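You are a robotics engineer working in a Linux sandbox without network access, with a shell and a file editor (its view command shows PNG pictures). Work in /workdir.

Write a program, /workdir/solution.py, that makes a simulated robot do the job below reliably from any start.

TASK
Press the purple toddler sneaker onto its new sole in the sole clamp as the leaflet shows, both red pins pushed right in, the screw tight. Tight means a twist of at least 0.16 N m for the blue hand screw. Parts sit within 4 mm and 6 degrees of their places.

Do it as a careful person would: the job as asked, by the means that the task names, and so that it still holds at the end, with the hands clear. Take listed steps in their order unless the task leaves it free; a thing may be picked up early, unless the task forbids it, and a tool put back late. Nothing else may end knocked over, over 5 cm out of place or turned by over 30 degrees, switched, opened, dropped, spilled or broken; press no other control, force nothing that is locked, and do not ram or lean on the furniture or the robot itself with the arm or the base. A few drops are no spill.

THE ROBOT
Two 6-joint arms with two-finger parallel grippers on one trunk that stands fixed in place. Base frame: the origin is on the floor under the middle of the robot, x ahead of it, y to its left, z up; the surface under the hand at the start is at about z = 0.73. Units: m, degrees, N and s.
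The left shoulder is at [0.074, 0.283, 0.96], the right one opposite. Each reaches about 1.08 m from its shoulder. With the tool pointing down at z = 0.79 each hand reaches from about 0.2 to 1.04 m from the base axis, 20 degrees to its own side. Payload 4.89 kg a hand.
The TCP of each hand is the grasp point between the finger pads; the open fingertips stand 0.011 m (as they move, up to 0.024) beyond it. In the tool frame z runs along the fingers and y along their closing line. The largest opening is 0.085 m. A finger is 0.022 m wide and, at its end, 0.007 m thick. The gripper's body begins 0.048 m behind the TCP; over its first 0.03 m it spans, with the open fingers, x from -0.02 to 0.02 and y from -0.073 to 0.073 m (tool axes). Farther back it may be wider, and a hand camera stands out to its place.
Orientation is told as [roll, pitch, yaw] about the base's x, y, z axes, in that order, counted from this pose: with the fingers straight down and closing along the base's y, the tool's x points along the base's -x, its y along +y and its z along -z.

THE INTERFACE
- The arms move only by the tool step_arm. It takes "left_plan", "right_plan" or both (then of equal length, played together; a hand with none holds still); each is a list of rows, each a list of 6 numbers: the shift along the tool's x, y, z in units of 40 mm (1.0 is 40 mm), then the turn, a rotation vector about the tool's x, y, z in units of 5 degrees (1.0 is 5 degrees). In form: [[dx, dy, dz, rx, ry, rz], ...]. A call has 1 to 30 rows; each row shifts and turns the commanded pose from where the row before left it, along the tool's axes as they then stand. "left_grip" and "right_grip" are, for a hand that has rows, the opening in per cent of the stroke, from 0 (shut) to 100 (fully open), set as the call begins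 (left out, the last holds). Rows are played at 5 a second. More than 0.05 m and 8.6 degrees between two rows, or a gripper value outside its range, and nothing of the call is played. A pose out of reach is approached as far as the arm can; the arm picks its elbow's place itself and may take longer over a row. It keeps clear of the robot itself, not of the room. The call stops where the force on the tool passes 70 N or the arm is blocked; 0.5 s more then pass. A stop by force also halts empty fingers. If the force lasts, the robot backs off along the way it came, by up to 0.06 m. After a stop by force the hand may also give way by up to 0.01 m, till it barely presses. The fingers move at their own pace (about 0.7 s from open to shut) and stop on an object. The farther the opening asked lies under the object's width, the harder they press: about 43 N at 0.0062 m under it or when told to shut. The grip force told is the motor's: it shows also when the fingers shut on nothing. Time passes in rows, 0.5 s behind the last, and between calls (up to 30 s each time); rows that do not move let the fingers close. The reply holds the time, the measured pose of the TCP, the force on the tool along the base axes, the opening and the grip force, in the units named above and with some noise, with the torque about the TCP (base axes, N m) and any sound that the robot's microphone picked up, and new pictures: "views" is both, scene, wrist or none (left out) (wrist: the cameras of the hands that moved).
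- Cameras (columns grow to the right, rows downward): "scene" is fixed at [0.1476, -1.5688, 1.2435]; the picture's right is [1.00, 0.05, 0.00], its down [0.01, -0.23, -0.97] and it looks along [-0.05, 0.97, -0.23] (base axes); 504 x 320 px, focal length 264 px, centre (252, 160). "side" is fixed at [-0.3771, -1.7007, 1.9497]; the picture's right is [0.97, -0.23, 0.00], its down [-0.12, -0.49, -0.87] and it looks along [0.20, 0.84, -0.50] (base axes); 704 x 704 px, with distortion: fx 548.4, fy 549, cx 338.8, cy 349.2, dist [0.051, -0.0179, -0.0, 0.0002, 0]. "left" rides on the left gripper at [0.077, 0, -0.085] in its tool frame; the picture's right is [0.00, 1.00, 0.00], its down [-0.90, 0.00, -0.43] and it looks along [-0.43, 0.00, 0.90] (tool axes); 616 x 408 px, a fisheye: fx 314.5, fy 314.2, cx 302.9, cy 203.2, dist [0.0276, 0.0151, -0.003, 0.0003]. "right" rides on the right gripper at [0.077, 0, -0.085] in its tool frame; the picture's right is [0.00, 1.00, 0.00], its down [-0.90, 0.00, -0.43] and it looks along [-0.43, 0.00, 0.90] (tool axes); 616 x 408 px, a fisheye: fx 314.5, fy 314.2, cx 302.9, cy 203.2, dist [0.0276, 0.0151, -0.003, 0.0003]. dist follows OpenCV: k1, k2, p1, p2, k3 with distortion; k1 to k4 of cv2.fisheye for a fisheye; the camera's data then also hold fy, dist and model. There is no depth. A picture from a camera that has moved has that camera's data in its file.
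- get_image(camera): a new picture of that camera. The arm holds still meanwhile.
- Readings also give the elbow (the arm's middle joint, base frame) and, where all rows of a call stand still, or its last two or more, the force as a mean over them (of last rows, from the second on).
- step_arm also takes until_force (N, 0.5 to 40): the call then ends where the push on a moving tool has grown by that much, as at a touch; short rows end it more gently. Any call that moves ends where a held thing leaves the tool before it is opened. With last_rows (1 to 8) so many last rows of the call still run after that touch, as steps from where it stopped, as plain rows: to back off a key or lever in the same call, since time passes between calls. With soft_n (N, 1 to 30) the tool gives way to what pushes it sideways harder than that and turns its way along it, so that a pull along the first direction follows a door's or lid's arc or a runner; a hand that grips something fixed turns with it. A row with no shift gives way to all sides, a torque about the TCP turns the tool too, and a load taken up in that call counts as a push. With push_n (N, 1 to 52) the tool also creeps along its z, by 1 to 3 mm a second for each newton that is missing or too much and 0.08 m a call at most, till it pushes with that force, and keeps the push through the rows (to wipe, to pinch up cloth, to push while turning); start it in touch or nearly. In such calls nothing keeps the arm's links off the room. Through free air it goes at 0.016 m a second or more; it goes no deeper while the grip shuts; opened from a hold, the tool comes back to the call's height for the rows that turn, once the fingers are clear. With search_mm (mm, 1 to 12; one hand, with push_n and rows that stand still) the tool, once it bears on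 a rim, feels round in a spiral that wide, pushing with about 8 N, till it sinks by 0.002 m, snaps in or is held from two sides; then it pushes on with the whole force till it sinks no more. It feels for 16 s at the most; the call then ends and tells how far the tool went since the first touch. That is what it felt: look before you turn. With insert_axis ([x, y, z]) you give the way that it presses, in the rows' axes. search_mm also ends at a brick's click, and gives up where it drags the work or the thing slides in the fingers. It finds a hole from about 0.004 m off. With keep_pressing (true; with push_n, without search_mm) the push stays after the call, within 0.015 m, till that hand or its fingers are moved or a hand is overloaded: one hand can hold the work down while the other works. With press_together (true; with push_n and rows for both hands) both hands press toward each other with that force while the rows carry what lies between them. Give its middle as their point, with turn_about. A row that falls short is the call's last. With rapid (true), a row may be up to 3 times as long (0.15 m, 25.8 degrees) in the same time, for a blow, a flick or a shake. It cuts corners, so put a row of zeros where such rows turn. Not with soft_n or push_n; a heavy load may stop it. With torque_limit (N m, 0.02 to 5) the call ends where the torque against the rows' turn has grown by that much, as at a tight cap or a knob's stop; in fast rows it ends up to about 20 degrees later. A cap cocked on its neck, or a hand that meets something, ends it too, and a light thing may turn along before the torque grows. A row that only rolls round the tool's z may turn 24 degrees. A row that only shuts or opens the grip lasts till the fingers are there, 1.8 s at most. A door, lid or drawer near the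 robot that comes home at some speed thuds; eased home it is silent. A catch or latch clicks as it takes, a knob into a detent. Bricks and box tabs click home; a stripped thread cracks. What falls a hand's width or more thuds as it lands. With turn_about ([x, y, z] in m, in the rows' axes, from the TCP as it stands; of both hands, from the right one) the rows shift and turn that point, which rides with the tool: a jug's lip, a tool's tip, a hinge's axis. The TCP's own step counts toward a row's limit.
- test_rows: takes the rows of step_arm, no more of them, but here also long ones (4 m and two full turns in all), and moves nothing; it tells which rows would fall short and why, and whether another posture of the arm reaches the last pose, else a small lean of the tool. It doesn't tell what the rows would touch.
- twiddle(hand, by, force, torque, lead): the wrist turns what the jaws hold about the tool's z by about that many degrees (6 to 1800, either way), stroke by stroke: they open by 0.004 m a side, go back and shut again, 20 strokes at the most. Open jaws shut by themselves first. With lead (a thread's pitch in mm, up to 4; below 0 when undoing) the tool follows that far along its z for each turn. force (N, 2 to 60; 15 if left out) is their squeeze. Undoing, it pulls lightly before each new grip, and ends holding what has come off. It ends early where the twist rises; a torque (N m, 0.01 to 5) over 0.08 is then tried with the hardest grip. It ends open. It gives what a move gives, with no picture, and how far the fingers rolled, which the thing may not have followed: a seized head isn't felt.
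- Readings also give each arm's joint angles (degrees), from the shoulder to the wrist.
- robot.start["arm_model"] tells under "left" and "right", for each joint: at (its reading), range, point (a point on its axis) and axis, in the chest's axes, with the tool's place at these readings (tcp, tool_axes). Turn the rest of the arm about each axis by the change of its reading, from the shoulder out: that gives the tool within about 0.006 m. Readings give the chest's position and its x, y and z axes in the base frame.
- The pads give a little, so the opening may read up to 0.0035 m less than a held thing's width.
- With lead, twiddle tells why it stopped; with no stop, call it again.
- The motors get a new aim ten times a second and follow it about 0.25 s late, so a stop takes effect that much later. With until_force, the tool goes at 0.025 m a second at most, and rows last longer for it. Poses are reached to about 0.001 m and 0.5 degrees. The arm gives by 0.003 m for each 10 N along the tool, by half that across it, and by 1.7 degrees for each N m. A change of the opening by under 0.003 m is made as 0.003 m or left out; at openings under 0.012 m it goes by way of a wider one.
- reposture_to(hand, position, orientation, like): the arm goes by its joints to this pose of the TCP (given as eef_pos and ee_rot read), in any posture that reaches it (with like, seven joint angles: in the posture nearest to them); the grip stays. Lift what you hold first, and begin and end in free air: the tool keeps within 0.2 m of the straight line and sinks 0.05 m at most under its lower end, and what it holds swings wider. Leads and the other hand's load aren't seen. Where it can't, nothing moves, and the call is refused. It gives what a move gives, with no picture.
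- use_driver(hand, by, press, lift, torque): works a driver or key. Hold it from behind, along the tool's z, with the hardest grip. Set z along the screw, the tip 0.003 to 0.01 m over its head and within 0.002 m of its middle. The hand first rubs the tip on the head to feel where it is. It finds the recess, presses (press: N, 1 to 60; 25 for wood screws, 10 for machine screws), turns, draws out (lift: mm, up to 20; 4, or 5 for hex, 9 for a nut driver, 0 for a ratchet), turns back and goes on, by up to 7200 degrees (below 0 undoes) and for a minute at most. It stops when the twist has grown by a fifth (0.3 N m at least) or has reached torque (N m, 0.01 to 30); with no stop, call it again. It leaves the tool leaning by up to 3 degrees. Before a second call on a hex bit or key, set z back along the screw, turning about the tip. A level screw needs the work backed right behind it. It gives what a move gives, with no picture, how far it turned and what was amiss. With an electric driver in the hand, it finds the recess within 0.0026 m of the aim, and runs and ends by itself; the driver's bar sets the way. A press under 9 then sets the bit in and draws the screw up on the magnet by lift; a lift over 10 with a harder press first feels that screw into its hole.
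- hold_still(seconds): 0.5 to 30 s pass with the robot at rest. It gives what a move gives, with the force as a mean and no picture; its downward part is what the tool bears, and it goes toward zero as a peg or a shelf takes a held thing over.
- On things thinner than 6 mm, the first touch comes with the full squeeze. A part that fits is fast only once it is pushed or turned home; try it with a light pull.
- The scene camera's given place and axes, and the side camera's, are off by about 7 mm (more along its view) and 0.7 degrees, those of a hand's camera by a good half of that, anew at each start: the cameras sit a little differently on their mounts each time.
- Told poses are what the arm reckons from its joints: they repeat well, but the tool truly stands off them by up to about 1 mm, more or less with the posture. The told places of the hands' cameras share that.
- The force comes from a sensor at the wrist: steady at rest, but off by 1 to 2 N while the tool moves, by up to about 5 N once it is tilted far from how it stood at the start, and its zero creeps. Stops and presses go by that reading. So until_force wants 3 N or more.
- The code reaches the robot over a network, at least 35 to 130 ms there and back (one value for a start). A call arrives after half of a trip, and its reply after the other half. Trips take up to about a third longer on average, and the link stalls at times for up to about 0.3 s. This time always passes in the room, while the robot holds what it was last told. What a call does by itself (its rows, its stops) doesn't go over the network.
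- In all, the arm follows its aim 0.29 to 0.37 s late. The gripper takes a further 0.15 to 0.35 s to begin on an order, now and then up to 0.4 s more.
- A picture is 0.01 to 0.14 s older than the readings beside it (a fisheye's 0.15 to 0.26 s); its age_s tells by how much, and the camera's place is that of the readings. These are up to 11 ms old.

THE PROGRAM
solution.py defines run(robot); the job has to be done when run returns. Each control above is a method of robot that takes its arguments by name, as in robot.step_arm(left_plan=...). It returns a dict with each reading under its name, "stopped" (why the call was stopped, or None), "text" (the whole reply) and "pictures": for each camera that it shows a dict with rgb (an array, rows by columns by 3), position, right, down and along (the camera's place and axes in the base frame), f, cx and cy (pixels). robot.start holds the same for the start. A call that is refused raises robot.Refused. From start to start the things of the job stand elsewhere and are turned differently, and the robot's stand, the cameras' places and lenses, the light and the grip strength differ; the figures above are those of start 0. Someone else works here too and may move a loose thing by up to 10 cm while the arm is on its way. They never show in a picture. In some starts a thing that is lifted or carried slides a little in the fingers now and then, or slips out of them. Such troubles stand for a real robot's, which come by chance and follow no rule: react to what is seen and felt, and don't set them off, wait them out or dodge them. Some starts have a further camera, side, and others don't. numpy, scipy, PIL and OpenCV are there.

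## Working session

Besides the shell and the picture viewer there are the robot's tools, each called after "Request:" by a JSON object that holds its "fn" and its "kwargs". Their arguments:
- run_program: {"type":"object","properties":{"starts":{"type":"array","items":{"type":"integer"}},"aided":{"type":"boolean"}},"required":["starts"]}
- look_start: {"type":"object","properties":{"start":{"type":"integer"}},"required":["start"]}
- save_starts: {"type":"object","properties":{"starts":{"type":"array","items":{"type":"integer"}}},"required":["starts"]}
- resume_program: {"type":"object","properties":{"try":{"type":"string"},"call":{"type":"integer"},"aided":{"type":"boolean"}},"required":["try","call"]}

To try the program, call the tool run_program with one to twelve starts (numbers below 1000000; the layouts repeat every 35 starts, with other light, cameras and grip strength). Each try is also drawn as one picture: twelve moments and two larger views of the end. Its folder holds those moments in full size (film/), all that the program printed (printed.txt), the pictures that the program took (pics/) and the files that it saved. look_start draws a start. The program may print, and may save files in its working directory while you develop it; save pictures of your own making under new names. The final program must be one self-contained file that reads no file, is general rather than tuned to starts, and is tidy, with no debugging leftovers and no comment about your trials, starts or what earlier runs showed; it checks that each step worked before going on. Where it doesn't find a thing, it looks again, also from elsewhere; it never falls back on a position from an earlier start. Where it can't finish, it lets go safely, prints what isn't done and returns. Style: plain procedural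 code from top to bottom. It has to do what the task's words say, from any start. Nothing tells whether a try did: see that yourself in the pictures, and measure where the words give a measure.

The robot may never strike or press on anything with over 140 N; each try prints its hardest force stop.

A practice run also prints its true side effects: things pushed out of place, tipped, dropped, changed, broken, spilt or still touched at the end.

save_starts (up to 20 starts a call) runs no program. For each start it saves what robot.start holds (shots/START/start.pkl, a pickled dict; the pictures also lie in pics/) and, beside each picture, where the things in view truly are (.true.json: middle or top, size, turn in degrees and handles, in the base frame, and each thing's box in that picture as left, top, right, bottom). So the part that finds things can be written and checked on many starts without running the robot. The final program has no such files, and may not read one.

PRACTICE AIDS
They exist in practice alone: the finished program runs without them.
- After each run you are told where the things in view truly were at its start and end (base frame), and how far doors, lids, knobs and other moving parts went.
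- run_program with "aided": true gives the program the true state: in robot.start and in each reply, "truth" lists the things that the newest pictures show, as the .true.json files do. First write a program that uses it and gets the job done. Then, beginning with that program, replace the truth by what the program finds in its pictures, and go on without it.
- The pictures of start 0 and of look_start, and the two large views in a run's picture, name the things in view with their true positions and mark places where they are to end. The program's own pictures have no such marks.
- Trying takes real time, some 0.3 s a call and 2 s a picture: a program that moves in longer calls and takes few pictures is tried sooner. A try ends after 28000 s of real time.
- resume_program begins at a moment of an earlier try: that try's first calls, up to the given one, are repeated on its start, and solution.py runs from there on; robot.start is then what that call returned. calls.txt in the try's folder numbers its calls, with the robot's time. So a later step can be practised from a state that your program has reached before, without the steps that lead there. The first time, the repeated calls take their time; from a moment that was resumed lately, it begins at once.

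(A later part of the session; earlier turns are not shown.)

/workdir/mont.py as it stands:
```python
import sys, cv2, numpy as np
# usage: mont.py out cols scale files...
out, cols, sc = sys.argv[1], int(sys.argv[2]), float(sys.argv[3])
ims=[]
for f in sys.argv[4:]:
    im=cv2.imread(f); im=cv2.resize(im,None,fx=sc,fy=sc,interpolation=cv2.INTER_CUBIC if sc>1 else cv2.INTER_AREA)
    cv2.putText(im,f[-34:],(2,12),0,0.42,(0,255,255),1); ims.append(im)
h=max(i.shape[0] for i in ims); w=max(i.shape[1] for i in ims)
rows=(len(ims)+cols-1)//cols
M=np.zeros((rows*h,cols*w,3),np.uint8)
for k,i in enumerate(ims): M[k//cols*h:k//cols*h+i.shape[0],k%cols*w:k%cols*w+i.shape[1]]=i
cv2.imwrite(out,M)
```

View /workdir/v/a.png

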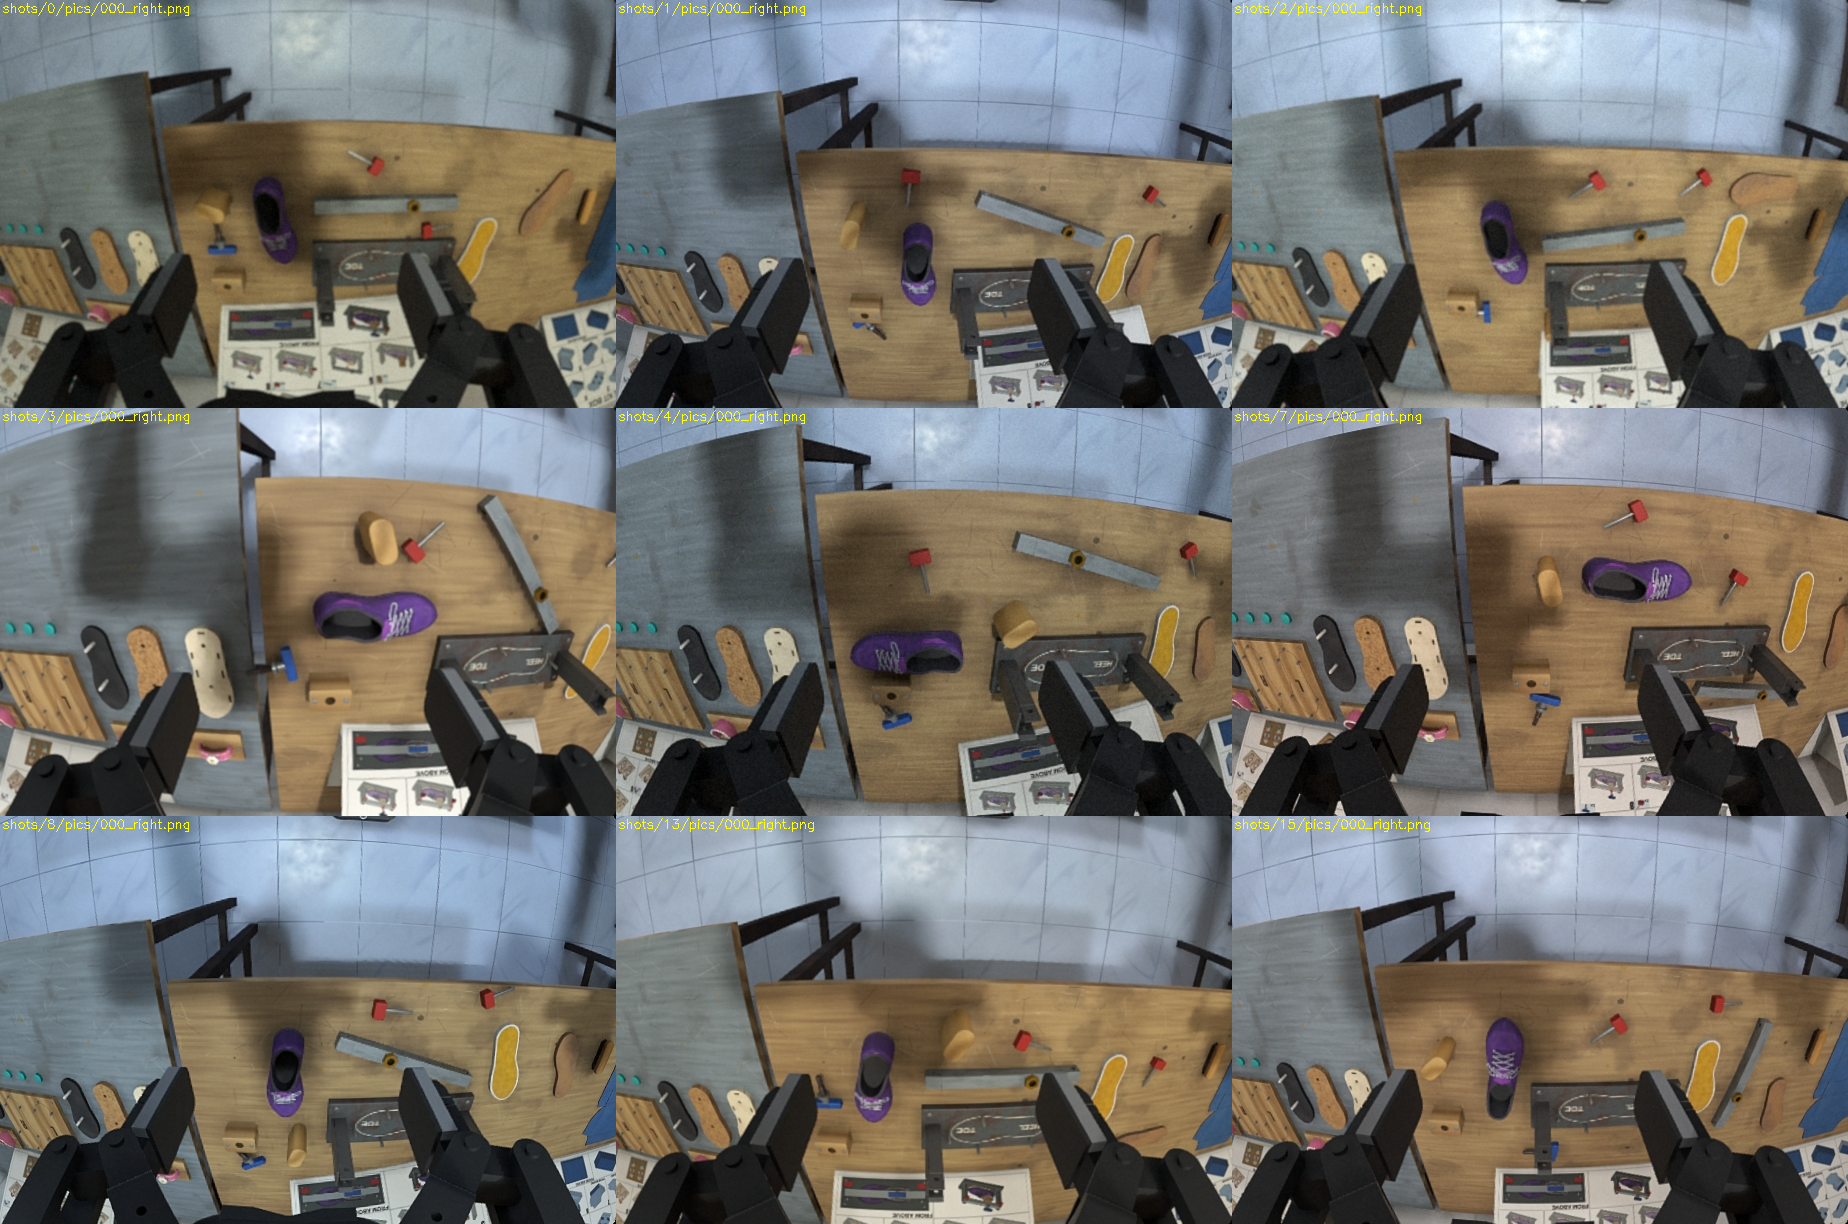

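```bash
cd /workdir; mkdir -p dev; cat > dev/base0.py <<'E'
import numpy as np, cv2, pickle, json
from scipy.spatial.transform import Rotation as Rot
R0 = np.diag([-1.0, 1.0, -1.0])
S = {}
def ori(roll=0, pitch=0, yaw=0):
    return Rot.from_euler('xyz', [roll, pitch, yaw], degrees=True).as_matrix() @ R0
def pose(h):
    r = S['r']
    return np.array(r[h + '_eef_pos']), ori(*r[h + '_ee_rot'])
def rows_to(p0, Ra, p1, Rb, step=0.04, turn=8.0):
    rv = Rot.from_matrix(Ra.T @ Rb).as_rotvec()
    n = max(1, int(np.ceil(max(np.linalg.norm(p1 - p0) / step, np.degrees(np.linalg.norm(rv)) / turn))))
    out = []
    for i in range(n):
        R = Ra @ Rot.from_rotvec(rv * i / n).as_matrix()
        out.append([float(v) for v in np.r_[R.T @ (p1 - p0) / n / 0.04, np.degrees(rv) / n / 5]])
    return out
def go(h, p, R=None, step=0.04, turn=8.0, grip=None, still=0, **kw):
    p0, Ra = pose(h)
    rows = rows_to(p0, Ra, np.array(p, float), Ra if R is None else R, step, turn) + [[0.0]*6]*still
    for i in range(0, len(rows), 30):
        a = {h + '_plan': rows[i:i + 30]}
        if grip is not None: a[h + '_grip'] = grip
        S['r'] = S['robot'].step_arm(**a, **kw)
        if S['r']['stopped']:
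            print('STOP', S['r']['stopped']); break
    return S['r']
def snap(h):
    r = S['robot'].get_image(camera=h)
    return r['pictures'][h]
CAM = np.array([0.077, 0, -0.085]); ALONG = np.array([-0.43, 0, 0.9028])
def view(h, target, dist, R):
    c = np.array(target) - dist * (R @ ALONG)
    r = go(h, c - R @ CAM, R, still=2)
    print('view', np.round(c - R @ CAM, 4), r[h + '_eef_pos'], r[h + '_ee_rot'], r[h + '_joint angles'], r['time'])
    return snap(h)
E
cat > dev/m.py <<'E'
def run(robot):
    S['robot'] = robot; S['r'] = robot.start
    print(robot.start.get('truth'))
    view('right', [0.88, 0.0, 0.75], 0.45, ori(0, 10, 0))
    print(S['r']['text'])
    view('right', [1.08, -0.05, 0.85], 0.38, ori(0, -25, 0))
    view('right', [1.08, -0.15, 0.88], 0.27, ori(0, -25, 0))
    view('right', [1.08, -0.05, 0.88], 0.27, ori(0, -25, 0))
    view('right', [1.08, 0.05, 0.88], 0.27, ori(0, -25, 0))
    view('right', [0.88, -0.02, 0.78], 0.28, ori(0, -20, 0))
    view('right', [0.88, -0.02, 0.78], 0.28, ori(0, 20, 0))
E
cat dev/base0.py dev/m.py > solution.py
```

```text
(no output)
```

Request:
{"fn": "run_program", "kwargs": {"starts": [0], "aided": true}}

```text
start 0: the program ran to its end; ended at 13 s after 14 calls; force stops 0; side effects: none; picture: runs/003_start0/film.png
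truly, at the start (base frame, m): shaped foam pad middle [0.736, 0.336, 0.735], turned -34.0 degrees; small white sole middle [0.852, 0.179, 0.735], turned -10.0 degrees; purple toddler sneaker middle [0.768, -0.228, 0.758], turned 8.0 degrees; wooden pressing block middle [0.718, -0.328, 0.765], turned -111.0 degrees; cross beam middle [0.729, -0.028, 0.745], turned -89.0 degrees; red lock pin middle [0.782, 0.077, 0.739], turned 10.0 degrees; red lock pin middle [0.651, -0.078, 0.739], turned 152.0 degrees; blue hand screw middle [0.797, -0.335, 0.742], turned 92.0 degrees; small polishing brush middle [0.74, 0.465, 0.741], turned 0.0 degrees; blue kit box right front ear middle [0.702, 0.581, 0.731], turned to -0.0 degrees (shut 90.0, open 0.0); blue kit box right side middle [0.793, 0.581, 0.731], turned to 0.0 degrees (shut 90.0, open 0.0)
truly, at the end (base frame, m): shaped foam pad middle [0.736, 0.336, 0.735], turned -34.0 degrees; small white sole middle [0.852, 0.179, 0.735], turned -10.0 degrees; purple toddler sneaker middle [0.768, -0.228, 0.758], turned 8.0 degrees; wooden pressing block middle [0.718, -0.328, 0.765], turned -111.0 degrees; cross beam middle [0.729, -0.028, 0.745], turned -89.0 degrees; red lock pin middle [0.782, 0.077, 0.739], turned 10.0 degrees; red lock pin middle [0.651, -0.078, 0.739], turned 152.0 degrees; blue hand screw middle [0.797, -0.335, 0.742], turned 92.0 degrees; press leaflet middle [1.059, -0.143, 0.863], turned -86.0 degrees; small polishing brush middle [0.74, 0.465, 0.741], turned 0.0 degrees; blue kit box right front ear middle [0.702, 0.581, 0.731], turned to -0.0 degrees (shut 90.0, open 0.0); blue kit box right side middle [0.793, 0.581, 0.731], turned to 0.0 degrees (shut 90.0, open 0.0)
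truly, parts that move: blue kit box right front ear turns from 90 (shut) to 0 (open) degrees: -0 at the start, -0 to -0 on the way, -0 at the end; blue kit box right side turns from 90 (shut) to 0 (open) degrees: 0 at the start, 0 to 0 on the way, 0 at the end
: 0, 'foot_top_z': [0.73, 0.748]}, {'name': 'blue hand screw', 'centre': [0.797, -0.335, 0.742], 'size': [0.056, 0.022, 0.073], 'yaw': 92.0, 'tilt': 97, 'foot_top_z': [0.727, 0.757]}, {'name': 'small polishing brush', 'centre': [0.74, 0.465, 0.741], 'size': [0.086, 0.03, 0.022], 'yaw': 0.0, 'tilt': 0, 'foot_top_z': [0.73, 0.752]}, {'name': 'blue kit box right front ear', 'centre': [0.702, 0.581, 0.731], 'handles': [[0.679, 0.585, 0.731]], 'moves': 'turns', 'axis': [0.0, 1.0, 0.0], 'pivot': [0.73, 0.58, 0.731], 'now': -0.0, 'shut_open': [90.0, 0.0]}, {'name': 'blue kit box right side', 'centre': [0.793, 0.581, 0.731], 'moves': 'turns', 'axis': [-1.0, 0.0, 0.0], 'pivot': [0.793, 0.603, 0.731], 'now': 0.0, 'shut_open': [90.0, 0.0]}]
view [0.8211 0.     1.0866] [0.7644, -0.0405, 1.0977] [0.1, 7.4, 0.0] [17.9, 59.5, 0.0, 4.2, 56.6, 87.6, 17.8] 2.3
time: 2.3
left_eef_pos: [0.6694, 0.3486, 1.0691]
left_ee_rot: [0.0, 0.0, -0.1]
left_ft_force: [-0.4, -0.3, 0.1]
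left_ft_torque: [0.07, -0.07, -0.01]
left_gripper_width: 0.0851
left_finger_force: 0.0
left_joint angles: [-5.9, 15.2, 0.0, 83.4, 98.7, 90.0, -6.0]
left_elbow: [0.1718, 0.4251, 1.37]
right_eef_pos: [0.7644, -0.0405, 1.0977]
right_ee_rot: [0.1, 7.4, 0.0]
right_ft_force: [-0.8, 0.3, 1.1]
right_ft_torque: [-0.03, -0.08, 0.0]
right_gripper_width: 0.0851
right_finger_force: 0.0
right_joint angles: [17.9, 59.5, 0.0, 4.2, 56.6, 87.6, 17.8]
right_elbow: [0.406, -0.301, 1.1761]
right hand out of reach, approached as far as the arm can: row 7 (row 7: joint 3 at its end (1 is at the shoulder); short by 0.032 m and 1.0 degrees)
right joints allow a turn about the tool's z of: [150.0, -190.0]
chest position: [0.0001, -0.0001, 0.96]
chest axes: [[1.0, 0.0001, 0.0002], [-0.0001, 1.0, 0.0], [-0.0002, 0.0, 1.0]]
view [ 0.8926 -0.05    1.0474] [0.8916, -0.0503, 1.0472] [-0.1, -24.8, 0.1] [17.5, 49.7, 0.0, 41.6, 115.0, 97.3, 15.9] 4.5
view [ 0.9775 -0.15    1.0074] [0.9781, -0.1499, 1.0065] [-0.1, -25.1, 0.1] [9.4, 59.5, 0.0, 29.4, 113.6, 94.0, 8.4] 6.5
view [ 0.9775 -0.05    1.0074] [0.9763, -0.0682, 1.0072] [-0.1, -25.1, 0.1] [14.7, 73.0, 0.0, 2.1, 99.5, 96.3, 13.3] 8.0
view [0.9775 0.05   1.0074] [0.9755, -0.0641, 1.0069] [0.0, -25.3, 0.1] [15.0, 73.5, 0.0, 1.2, 99.2, 96.3, 13.5] 9.0
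view [ 0.7818 -0.02    0.9228] [0.7816, -0.0186, 0.9235] [0.5, -20.0, -0.2] [21.8, 42.5, 0.0, 70.8, 132.0, 96.9, 20.8] 11.5
view [ 0.8966 -0.02    0.9525] [0.8477, -0.0204, 0.9394] [0.0, 3.0, -0.1] [17.9, 72.4, 0.0, 3.2, 72.7, 89.0, 18.0] 13.3
```

```bash
cd /workdir; ls runs/003_start0/ runs/003_start0/pics; python3 - <<'E'
import cv2,glob
fs=sorted(glob.glob('runs/003_start0/pics/*right.png'))
print(fs)
for i,f in enumerate(fs):
    cv2.imwrite(f'v/r{i}.png',cv2.imread(f)[::-1,::-1])
E
python3 mont.py v/a.png 3 1 v/r?.png
```

```text
runs/003_start0/:
calls.txt
film
film.png
pics
printed.txt
solution.py

runs/003_start0/pics:
000_left.json
000_left.png
000_right.json
000_right.png
000_scene.json
000_scene.png
000_side.json
000_side.png
002_right.json
002_right.png
004_right.json
004_right.png
007_right.json
007_right.png
009_right.json
009_right.png
011_right.json
011_right.png
014_right.json
014_right.png
016_right.json
016_right.png
['runs/003_start0/pics/000_right.png', 'runs/003_start0/pics/002_right.png', 'runs/003_start0/pics/004_right.png', 'runs/003_start0/pics/007_right.png', 'runs/003_start0/pics/009_right.png', 'runs/003_start0/pics/011_right.png', 'runs/003_start0/pics/014_right.png', 'runs/003_start0/pics/016_right.png']
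```

View /workdir/v/a.png

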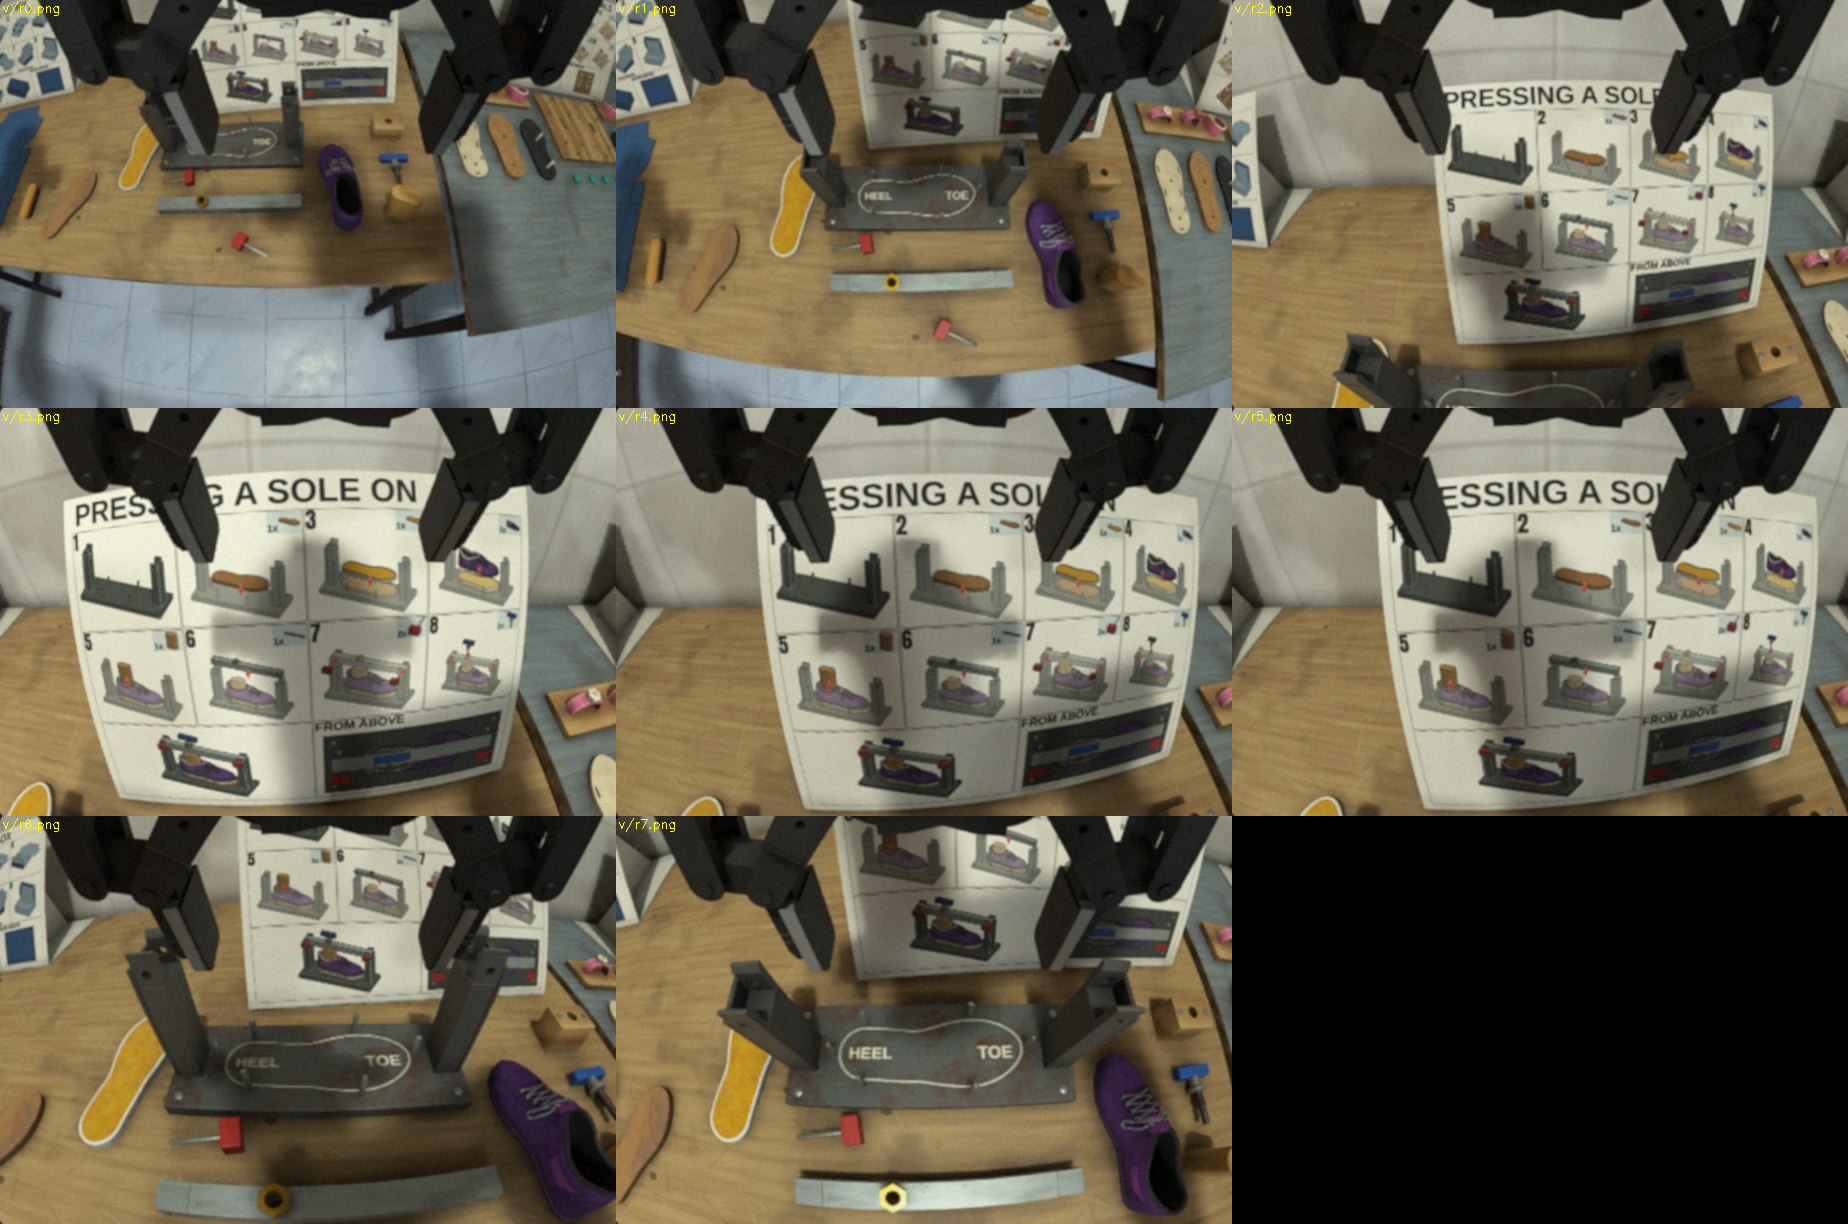

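View /workdir/runs/003_start0/film.png

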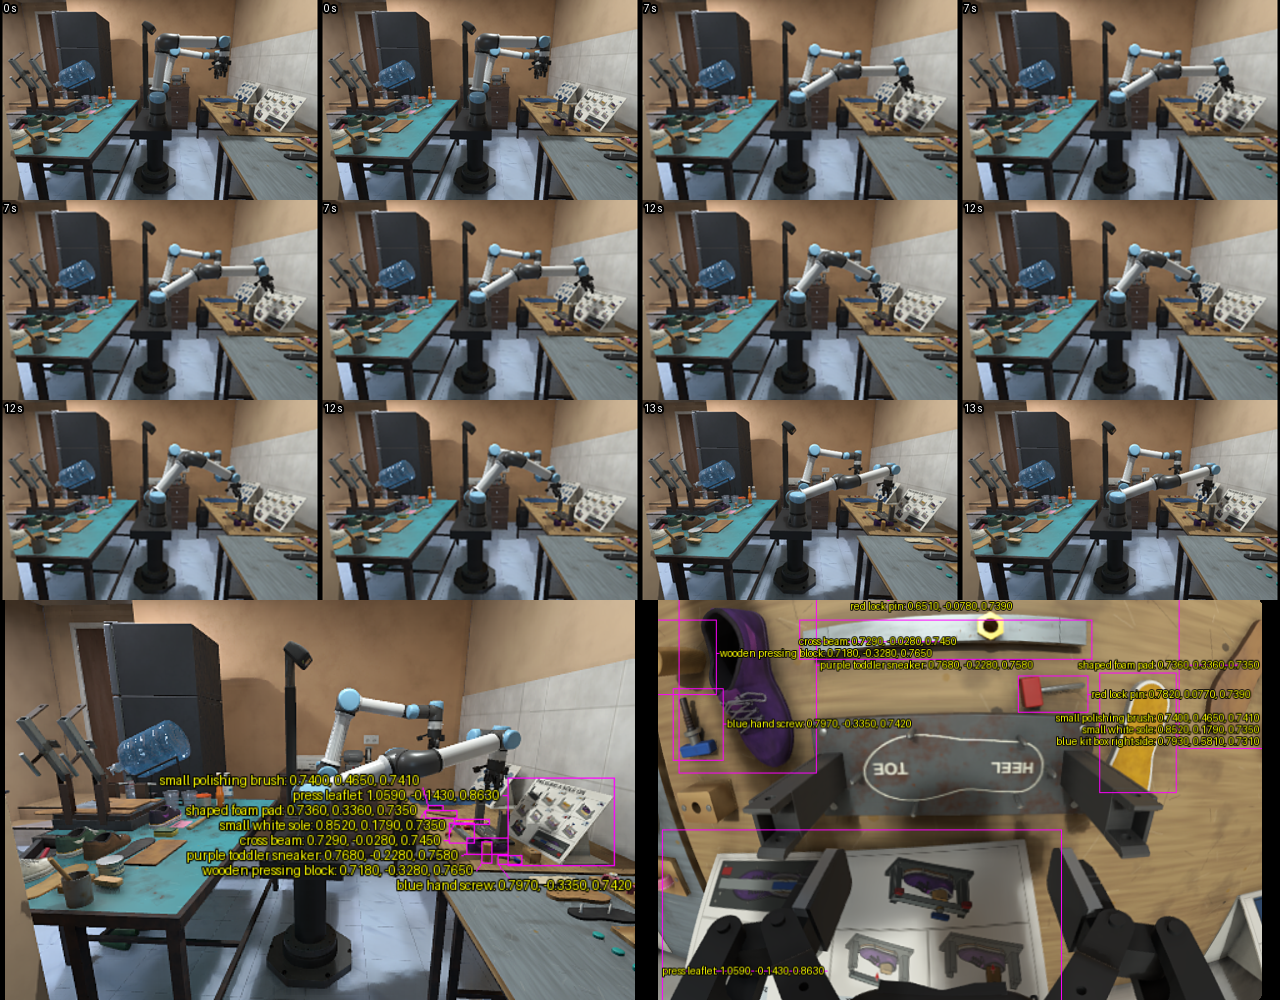

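```bash
cd /workdir; cat runs/003_start0/calls.txt | cut -c1-200; ls runs/003_start0/film; cat > dev/kin0.py <<'E'
import numpy as np, pickle
from scipy.spatial.transform import Rotation as Rot
def fk_model(m, q):
    p=np.array(m['tcp']); R=np.array(m['tool_axes']).T
    for j in reversed(range(7)):
        a=np.array(m['axis'][j])
        if not a.any(): continue
        Q=Rot.from_rotvec(a/np.linalg.norm(a)*np.radians(q[j]-m['at'][j])).as_matrix()
        c=np.array(m['point'][j]); p=c+Q@(p-c); R=Q@R
    return p+[0,0,0.96],R
E
python3 - <<'E'
import pickle,numpy as np
for i in (0,1,2,13,36):
  s=pickle.load(open(f'/workdir/shots/{i}/start.pkl','rb'))
  for h in ('left','right'):
    m=s['arm_model'][h]; P=np.array(m['point']); A=np.array(m['axis']); l=A[1]
    perp=lambda v: np.linalg.norm(v-l*(v@l))
    print(i,h,P[0],round(perp(P[3]-P[1]),4),round(perp(P[4]-P[3]),4),round((P[5]-P[0])@l,4),round((P[6]-P[5])@A[5],4),round((np.array(m['tcp'])-P[5])@A[6],4),m['range'])
    p=s['pictures'][h]; print('   ',p['f'],p['fy'],p['cx'],p['cy'],p['dist'],p['position']-s[h+'_eef_pos'],p['along'],p['rgb'].shape)
for i in range(40):
  s=pickle.load(open(f'/workdir/shots/{i}/start.pkl','rb'))
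  print(i,list(s['pictures']),s['pictures']['scene']['position'],s['pictures']['left']['f'],s['pictures']['left']['along'])
E
```

```text
1 2.3 s step_arm
2 2.3 s get_image
3 4.5 s step_arm
4 4.6 s get_image
5 6.5 s step_arm
6 6.6 s get_image
7 8.0 s step_arm
8 8.0 s get_image
9 9.0 s step_arm
10 9.1 s get_image
11 11.5 s step_arm
12 11.6 s get_image
13 13.3 s step_arm
14 13.3 s get_image
00_0s.png
01_0s.png
02_7s.png
03_7s.png
04_7s.png
05_7s.png
06_12s.png
07_12s.png
08_12s.png
09_12s.png
10_13s.png
11_13s.png
0 left [0.06 0.42 0.  ] 0.425 0.392 -0.134 0.1 -0.242 [[-170.0, 170.0], [-95.0, 112.0], [0.0, 0.0], [2.0, 164.0], [-66.0, 273.0], [-170.0, 170.0], [-175.0, 175.0]]
    314.5 314.2 302.9 203.2 [ 0.0276  0.0151 -0.003   0.0003] [-0.0769 -0.0004  0.0854] [ 4.306e-01  1.000e-04 -9.025e-01] (408, 616, 3)
0 right [ 0.06 -0.42  0.  ] 0.425 0.392 0.134 -0.0999 0.2421 [[-170.0, 170.0], [-95.0, 112.0], [0.0, 0.0], [2.0, 164.0], [-66.0, 273.0], [-170.0, 170.0], [-175.0, 175.0]]
    314.5 314.2 302.9 203.2 [ 0.0276  0.0151 -0.003   0.0003] [-0.0771  0.0014  0.0842] [ 4.300e-01  1.000e-04 -9.028e-01] (408, 616, 3)
1 left [0.06 0.42 0.  ] 0.425 0.392 -0.1339 0.1 -0.2421 [[-170.0, 170.0], [-95.0, 112.0], [0.0, 0.0], [2.0, 164.0], [-66.0, 273.0], [-170.0, 170.0], [-175.0, 175.0]]
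    314.5 314.2 302.9 203.2 [ 0.0276  0.0151 -0.003   0.0003] [-0.0776 -0.0002  0.0852] [ 0.4318 -0.0011 -0.902 ] (408, 616, 3)
1 right [ 0.06 -0.42  0.  ] 0.425 0.392 0.134 -0.1001 0.242 [[-170.0, 170.0], [-95.0, 112.0], [0.0, 0.0], [2.0, 164.0], [-66.0, 273.0], [-170.0, 170.0], [-175.0, 175.0]]
    314.5 314.2 302.9 203.2 [ 0.0276  0.0151 -0.003   0.0003] [-0.0772  0.0011  0.0841] [ 4.312e-01  4.000e-04 -9.022e-01] (408, 616, 3)
2 left [0.06 0.42 0.  ] 0.425 0.392 -0.134 0.1 -0.2421 [[-170.0, 170.0], [-95.0, 112.0], [0.0, 0.0], [2.0, 164.0], [-66.0, 273.0], [-170.0, 170.0], [-175.0, 175.0]]
    314.5 314.2 302.9 203.2 [ 0.0276  0.0151 -0.003   0.0003] [-0.0773 -0.0006  0.0853] [ 4.321e-01 -6.000e-04 -9.018e-01] (408, 616, 3)
2 right [ 0.06 -0.42  0.  ] 0.425 0.392 0.134 -0.1 0.2421 [[-170.0, 170.0], [-95.0, 112.0], [0.0, 0.0], [2.0, 164.0], [-66.0, 273.0], [-170.0, 170.0], [-175.0, 175.0]]
    314.5 314.2 302.9 203.2 [ 0.0276  0.0151 -0.003   0.0003] [-0.0773  0.0012  0.0841] [ 4.300e-01 -5.000e-04 -9.028e-01] (408, 616, 3)
13 left [0.06 0.42 0.  ] 0.425 0.392 -0.134 0.1 -0.2421 [[-170.0, 170.0], [-95.0, 112.0], [0.0, 0.0], [2.0, 164.0], [-66.0, 273.0], [-170.0, 170.0], [-175.0, 175.0]]
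    314.5 314.2 302.9 203.2 [ 0.0276  0.0151 -0.003   0.0003] [-0.0772 -0.0003  0.085 ] [ 4.302e-01 -7.000e-04 -9.028e-01] (408, 616, 3)
13 right [ 0.06 -0.42  0.  ] 0.425 0.392 0.134 -0.1001 0.2421 [[-170.0, 170.0], [-95.0, 112.0], [0.0, 0.0], [2.0, 164.0], [-66.0, 273.0], [-170.0, 170.0], [-175.0, 175.0]]
    314.5 314.2 302.9 203.2 [ 0.0276  0.0151 -0.003   0.0003] [-0.0772  0.0015  0.0843] [ 4.293e-01 -3.000e-04 -9.031e-01] (408, 616, 3)
36 left [0.06 0.42 0.  ] 0.425 0.3919 -0.134 0.1 -0.242 [[-170.0, 170.0], [-95.0, 112.0], [0.0, 0.0], [2.0, 164.0], [-66.0, 273.0], [-170.0, 170.0], [-175.0, 175.0]]
    314.5 314.2 302.9 203.2 [ 0.0276  0.0151 -0.003   0.0003] [-0.0772 -0.0006  0.0852] [ 0.4304  0.0015 -0.9026] (408, 616, 3)
36 right [ 0.06 -0.42  0.  ] 0.425 0.392 0.134 -0.0999 0.2421 [[-170.0, 170.0], [-95.0, 112.0], [0.0, 0.0], [2.0, 164.0], [-66.0, 273.0], [-170.0, 170.0], [-175.0, 175.0]]
    314.5 314.2 302.9 203.2 [ 0.0276  0.0151 -0.003   0.0003] [-0.0775  0.0016  0.0841] [ 0.431   0.0014 -0.9023] (408, 616, 3)
0 ['scene', 'right', 'left', 'side'] [ 0.1476 -1.5688  1.2435] 314.5 [ 4.306e-01  1.000e-04 -9.025e-01]
1 ['scene', 'right', 'left', 'side'] [ 0.03   -1.9337  1.3938] 314.5 [ 0.4318 -0.0011 -0.902 ]
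2 ['scene', 'right', 'left', 'side'] [-0.1975  1.6337  1.2268] 314.5 [ 4.321e-01 -6.000e-04 -9.018e-01]
3 ['scene', 'right', 'left', 'side'] [0.3288 1.4926 1.3624] 314.5 [ 4.311e-01 -2.000e-04 -9.023e-01]
4 ['scene', 'right', 'left', 'side'] [-0.0358 -1.6193  1.3735] 314.5 [ 0.4305 -0.0013 -0.9027]
5 ['scene', 'right', 'left', 'side'] [ 0.5009 -1.3744  1.525 ] 314.5 [ 0.4311  0.0013 -0.9023]
6 ['scene', 'right', 'left', 'side'] [-0.3755 -1.9976  1.368 ] 314.5 [ 0.4323 -0.0019 -0.9017]
7 ['scene', 'right', 'left', 'side'] [-0.0867 -1.6235  1.2785] 314.5 [ 0.4301 -0.0017 -0.9028]
8 ['scene', 'right', 'left', 'side'] [-0.4357 -1.5993  1.3325] 314.5 [ 4.316e-01  3.000e-04 -9.021e-01]
9 ['scene', 'right', 'left', 'side'] [-0.617   1.5455  1.372 ] 314.5 [ 4.298e-01 -9.000e-04 -9.030e-01]
10 ['scene', 'right', 'left', 'side'] [ 0.164  -1.5798  1.2086] 314.5 [ 4.303e-01 -2.000e-04 -9.027e-01]
11 ['scene', 'right', 'left', 'side'] [-0.0671 -1.657   1.2971] 314.5 [ 0.4295 -0.0015 -0.903 ]
12 ['scene', 'right', 'left', 'side'] [0.4035 1.5374 1.5037] 314.5 [ 0.4308 -0.0013 -0.9024]
13 ['scene', 'right', 'left', 'side'] [-0.6481  1.4618  1.5387] 314.5 [ 4.302e-01 -7.000e-04 -9.028e-01]
14 ['scene', 'right', 'left', 'side'] [0.2065 1.5917 1.363 ] 314.5 [ 4.314e-01  1.000e-04 -9.022e-01]
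15 ['scene', 'right', 'left', 'side'] [ 0.0837 -1.4738  1.5573] 314.5 [ 4.304e-01  3.000e-04 -9.027e-01]
16 ['scene', 'right', 'left', 'side'] [-1.0087 -1.8095  1.3055] 314.5 [ 0.4297 -0.0025 -0.903 ]
17 ['scene', 'right', 'left', 'side'] [ 0.3678 -1.5159  1.2937] 314.5 [ 4.290e-01 -3.000e-04 -9.034e-01]
18 ['scene', 'right', 'left', 'side'] [0.1113 1.4886 1.6037] 314.5 [ 4.300e-01 -1.000e-04 -9.028e-01]
19 ['scene', 'right', 'left', 'side'] [ 0.1352 -1.5522  1.57  ] 314.5 [ 0.4301 -0.0018 -0.9028]
20 ['scene', 'right', 'left', 'side'] [ 0.1256 -1.6266  1.2964] 314.5 [ 0.4306 -0.0013 -0.9025]
21 ['scene', 'right', 'left', 'side'] [ 0.1029 -1.404   1.5856] 314.5 [ 4.295e-01  5.000e-04 -9.031e-01]
22 ['scene', 'right', 'left', 'side'] [0.5795 1.5497 1.2054] 314.5 [ 4.305e-01 -1.000e-04 -9.025e-01]
23 ['scene', 'right', 'left', 'side'] [0.7801 1.4402 1.2385] 314.5 [ 4.311e-01 -4.000e-04 -9.024e-01]
24 ['scene', 'right', 'left', 'side'] [ 0.1068 -1.423   1.5432] 314.5 [ 0.4303 -0.0015 -0.9027]
25 ['scene', 'right', 'left', 'side'] [-0.1983 -1.5758  1.5279] 314.5 [ 4.320e-01 -2.000e-04 -9.018e-01]
26 ['scene', 'right', 'left', 'side'] [-0.237  -1.5905  1.459 ] 314.5 [ 0.4327 -0.     -0.9016]
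27 ['scene', 'right', 'left', 'side'] [0.3812 1.5103 1.3593] 314.5 [ 4.309e-01 -6.000e-04 -9.024e-01]
28 ['scene', 'right', 'left', 'side'] [-0.8219 -2.1677  1.7339] 314.5 [ 4.322e-01 -7.000e-04 -9.018e-01]
29 ['scene', 'right', 'left', 'side'] [-0.1588 -1.677   1.1847] 314.5 [ 4.291e-01 -9.000e-04 -9.032e-01]
30 ['scene', 'right', 'left', 'side'] [-0.1396 -1.5663  1.2428] 314.5 [ 4.285e-01 -1.000e-04 -9.035e-01]
31 ['scene', 'right', 'left', 'side'] [0.2486 1.5345 1.5499] 314.5 [ 4.315e-01  7.000e-04 -9.021e-01]
32 ['scene', 'right', 'left', 'side'] [ 0.3787 -1.4579  1.5884] 314.5 [ 0.4295 -0.     -0.903 ]
33 ['scene', 'right', 'left', 'side'] [-0.2239 -1.6118  1.3621] 314.5 [ 4.310e-01 -4.000e-04 -9.023e-01]
34 ['scene', 'right', 'left', 'side'] [-0.0131  1.5352  1.4864] 314.5 [ 4.325e-01  2.000e-04 -9.016e-01]
35 ['scene', 'right', 'left', 'side'] [ 0.1233 -1.5613  1.3041] 314.5 [ 0.4299 -0.0017 -0.9029]
36 ['scene', 'right', 'left', 'side'] [-0.2061 -1.6195  1.2276] 314.5 [ 0.4304  0.0015 -0.9026]
37 ['scene', 'right', 'left', 'side'] [ 0.0818 -1.5857  1.317 ] 314.5 [ 4.326e-01  5.000e-04 -9.015e-01]
38 ['scene', 'right', 'left', 'side'] [-0.4502 -1.5525  1.5579] 314.5 [ 4.311e-01 -7.000e-04 -9.024e-01]
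39 ['scene', 'right', 'left', 'side'] [ 0.3899 -1.8613  1.5374] 314.5 [ 4.312e-01 -4.000e-04 -9.023e-01]
```

```bash
cd /workdir; cat > dev/util.py <<'E'
import numpy as np, cv2, json, pickle, glob
from scipy.spatial.transform import Rotation as Rot
def loadpic(f):
    j=json.load(open(f[:-4]+'.json')); j={k:(np.array(v) if isinstance(v,list) else v) for k,v in j.items()}
    j['rgb']=cv2.imread(f)[:,:,::-1].copy(); return j
def camR(p): return np.array([p['right'],p['down'],p['along']]).T
def proj(p,X):
    c=(np.asarray(X)-p['position'])@camR(p)
    r=np.hypot(c[...,0],c[...,1])+1e-12; t=np.arctan2(r,c[...,2]); k=p['dist']
    d=t*(1+k[0]*t**2+k[1]*t**4+k[2]*t**6+k[3]*t**8)/r
    return np.stack([p['cx']+p['f']*d*c[...,0],p['cy']+p['fy']*d*c[...,1]],-1)
def ortho(p,z,x0,x1,y0,y1,res):
    xs=np.arange(x1,x0,-res); ys=np.arange(y1,y0,-res)
    X,Y=np.meshgrid(xs,ys,indexing='ij'); uv=proj(p,np.stack([X,Y,X*0+z],-1)).astype(np.float32)
    return cv2.remap(p['rgb'],uv[...,0],uv[...,1],cv2.INTER_CUBIC)
def truth(i):
    seen={}
    for f in glob.glob(f'/workdir/shots/{i}/pics/*.true.json'):
        for t in json.load(open(f))['things']:
            seen[(t['name'],tuple(t.get('centre',[])))]=t
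    return list(seen.values())
E
cd dev; python3 - <<'E'
from util import *
for i in range(36):
    s=pickle.load(open(f'../shots/{i}/start.pkl','rb'))
    a=ortho(s['pictures']['left'],0.74,0.55,1.15,0.03,0.55,0.0025); b=ortho(s['pictures']['right'],0.74,0.55,1.15,-0.5,0.03,0.0025)
    im=np.hstack([a,b])[:,:,::-1].copy()
    for x in np.arange(0.6,1.15,0.1):
        for y in np.arange(-0.4,0.55,0.1): cv2.circle(im,(int((0.55-y)/0.0025),int((1.15-x)/0.0025)),1,(0,255,0),-1)
    cv2.imwrite(f'../v/o{i:02d}.png',im)
    if i>=20:
        print(i,[(t['name'].split()[-1],t['centre'][:2],t.get('yaw'),t.get('tilt')) for t in truth(i) if 'kit' not in t['name']])
E
cd ..; python3 mont.py v/a.png 4 1 v/o0?.png v/o1?.png;python3 mont.py v/b.png 4 1 v/o2?.png v/o3?.png
```

```text
20 [('pad', [0.911, 0.361], -108.0, 0), ('sole', [0.909, 0.165], -10.0, 0), ('sneaker', [0.768, -0.232], -1.0, 0), ('block', [0.927, -0.207], 107.0, 0), ('beam', [0.68, 0.057], 97.0, 0), ('pin', [0.77, 0.038], -26.0, 0), ('pin', [0.783, -0.123], -158.0, 0), ('screw', [1.035, -0.337], -91.0, 97), ('brush', [0.74, 0.465], 0.0, 0)]
21 [('pad', [0.782, 0.433], -173.0, 0), ('sole', [0.819, 0.296], 6.0, 0), ('sneaker', [0.759, -0.089], 84.0, 0), ('block', [0.964, -0.158], -40.0, 0), ('beam', [0.673, 0.039], 87.0, 0), ('pin', [0.638, 0.294], 79.0, 0), ('pin', [0.662, -0.146], 168.0, 0), ('screw', [0.83, -0.242], -120.0, 97)]
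22 [('pad', [0.776, 0.34], -112.0, 0), ('sole', [0.842, 0.186], -5.0, 0), ('sneaker', [0.816, -0.228], 4.0, 0), ('block', [0.779, -0.047], -53.0, 0), ('beam', [0.725, -0.02], -90.0, 0), ('pin', [0.652, 0.063], 120.0, 0), ('pin', [0.659, -0.287], 144.0, 0), ('screw', [0.972, -0.258], 102.0, 97)]
23 [('pad', [0.814, 0.344], 9.0, 0), ('sole', [0.764, 0.17], 6.0, 0), ('sneaker', [0.869, -0.206], -169.0, 0), ('block', [0.761, -0.328], 170.0, 0), ('beam', [0.716, -0.046], -91.0, 0), ('pin', [0.66, -0.029], 167.0, 0), ('pin', [0.636, -0.357], 121.0, 0), ('screw', [1.02, -0.369], 68.0, 97)]
24 [('pad', [0.788, 0.391], 131.0, 0), ('sole', [0.848, 0.211], 2.0, 0), ('sneaker', [0.773, -0.17], -7.0, 0), ('block', [0.694, -0.28], 165.0, 0), ('beam', [0.716, 0.028], -91.0, 0), ('pin', [0.638, 0.319], -15.0, 0), ('pin', [0.642, -0.199], -1.0, 0), ('screw', [0.925, -0.26], -145.0, 0)]
25 [('pad', [0.8, 0.379], -1.0, 0), ('sole', [0.755, 0.194], 0.0, 0), ('sneaker', [0.827, -0.241], 7.0, 0), ('block', [0.819, -0.339], 59.0, 0), ('beam', [0.766, 0.005], -93.0, 0), ('pin', [0.694, 0.098], -57.0, 0), ('pin', [0.664, -0.166], 89.0, 0), ('screw', [1.001, -0.269], 168.0, 97)]
26 [('pad', [0.73, 0.331], -158.0, 0), ('sole', [0.713, 0.178], -3.0, 0), ('sneaker', [0.825, -0.215], -12.0, 0), ('block', [0.812, -0.312], 66.0, 0), ('beam', [0.759, -0.017], -97.0, 0), ('pin', [0.657, -0.034], 99.0, 0), ('pin', [0.675, -0.297], 84.0, 0), ('screw', [0.981, -0.321], 94.0, 97)]
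27 [('pad', [0.791, 0.347], -147.0, 0), ('sole', [0.867, 0.208], -4.0, 0), ('sneaker', [0.809, -0.233], -7.0, 0), ('block', [0.945, -0.377], -138.0, 0), ('beam', [0.665, -0.314], -90.0, 0), ('pin', [0.68, 0.201], 138.0, 0), ('pin', [0.722, 0.009], 2.0, 0), ('screw', [0.972, -0.272], -22.0, 97)]
28 [('pad', [0.884, 0.367], -173.0, 0), ('sole', [0.802, 0.181], 2.0, 0), ('sneaker', [0.761, -0.28], -153.0, 0), ('block', [1.009, -0.224], 137.0, 0), ('beam', [0.745, -0.039], -100.0, 0), ('pin', [0.639, 0.111], -163.0, 0), ('pin', [0.656, -0.056], -128.0, 0), ('screw', [0.952, -0.313], -150.0, 97)]
29 [('pad', [0.782, 0.327], -25.0, 0), ('sole', [0.761, 0.197], 0.0, 0), ('sneaker', [0.887, -0.221], 2.0, 0), ('block', [1.051, -0.286], 92.0, 0), ('beam', [0.755, -0.038], -83.0, 0), ('pin', [0.67, 0.062], 27.0, 0), ('pin', [0.666, -0.041], -6.0, 0), ('screw', [0.799, -0.349], 52.0, 97), ('brush', [0.74, 0.465], 0.0, 0)]
30 [('pad', [0.939, 0.387], 113.0, 0), ('sole', [0.811, 0.197], -3.0, 0), ('sneaker', [0.869, -0.223], -10.0, 0), ('block', [0.639, -0.099], -84.0, 0), ('beam', [0.723, -0.022], -100.0, 0), ('pin', [0.66, 0.221], 146.0, 0), ('pin', [0.685, -0.2], -60.0, 0), ('screw', [0.765, -0.331], 53.0, 97)]
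31 [('pad', [0.84, 0.301], 172.0, 0), ('sole', [0.833, 0.181], 1.0, 0), ('sneaker', [0.81, -0.23], 3.0, 0), ('block', [0.718, -0.333], 140.0, 0), ('beam', [0.726, -0.034], -95.0, 0), ('pin', [0.659, 0.225], 163.0, 0), ('pin', [0.66, -0.108], 10.0, 0), ('screw', [1.027, -0.332], -167.0, 97), ('brush', [0.74, 0.465], 0.0, 0)]
32 [('pad', [0.718, 0.367], -177.0, 0), ('sole', [0.868, 0.181], -7.0, 0), ('sneaker', [0.8, -0.225], 0.0, 0), ('block', [0.835, -0.305], 131.0, 0), ('beam', [0.706, -0.051], 56.0, 0), ('pin', [0.71, 0.115], -114.0, 0), ('pin', [0.65, -0.321], -131.0, 0), ('screw', [0.924, -0.374], 88.0, 97), ('brush', [0.74, 0.465], 0.0, 0)]
33 [('pad', [0.945, 0.364], -175.0, 0), ('sole', [0.863, 0.189], -169.0, 0), ('sneaker', [0.894, -0.21], -14.0, 0), ('block', [0.779, -0.314], 17.0, 0), ('beam', [0.693, -0.114], -77.0, 0), ('pin', [0.693, 0.083], -32.0, 0), ('pin', [0.791, -0.005], -20.0, 0), ('screw', [0.979, -0.328], -58.0, 97)]
34 [('pad', [0.757, 0.318], 28.0, 0), ('sole', [0.737, 0.179], 2.0, 0), ('sneaker', [0.8, -0.225], 0.0, 0), ('block', [0.721, -0.362], 162.0, 0), ('beam', [0.764, -0.027], -93.0, 0), ('pin', [0.655, -0.07], -82.0, 0), ('pin', [0.662, -0.207], 125.0, 0), ('screw', [0.85, -0.309], 176.0, 97)]
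35 [('pad', [0.736, 0.336], -34.0, 0), ('sole', [0.852, 0.179], -10.0, 0), ('sneaker', [0.768, -0.228], 8.0, 0), ('block', [0.718, -0.328], -111.0, 0), ('beam', [0.729, -0.028], -89.0, 0), ('pin', [0.782, 0.077], 10.0, 0), ('pin', [0.651, -0.078], 152.0, 0), ('screw', [0.797, -0.335], 92.0, 97)]
```

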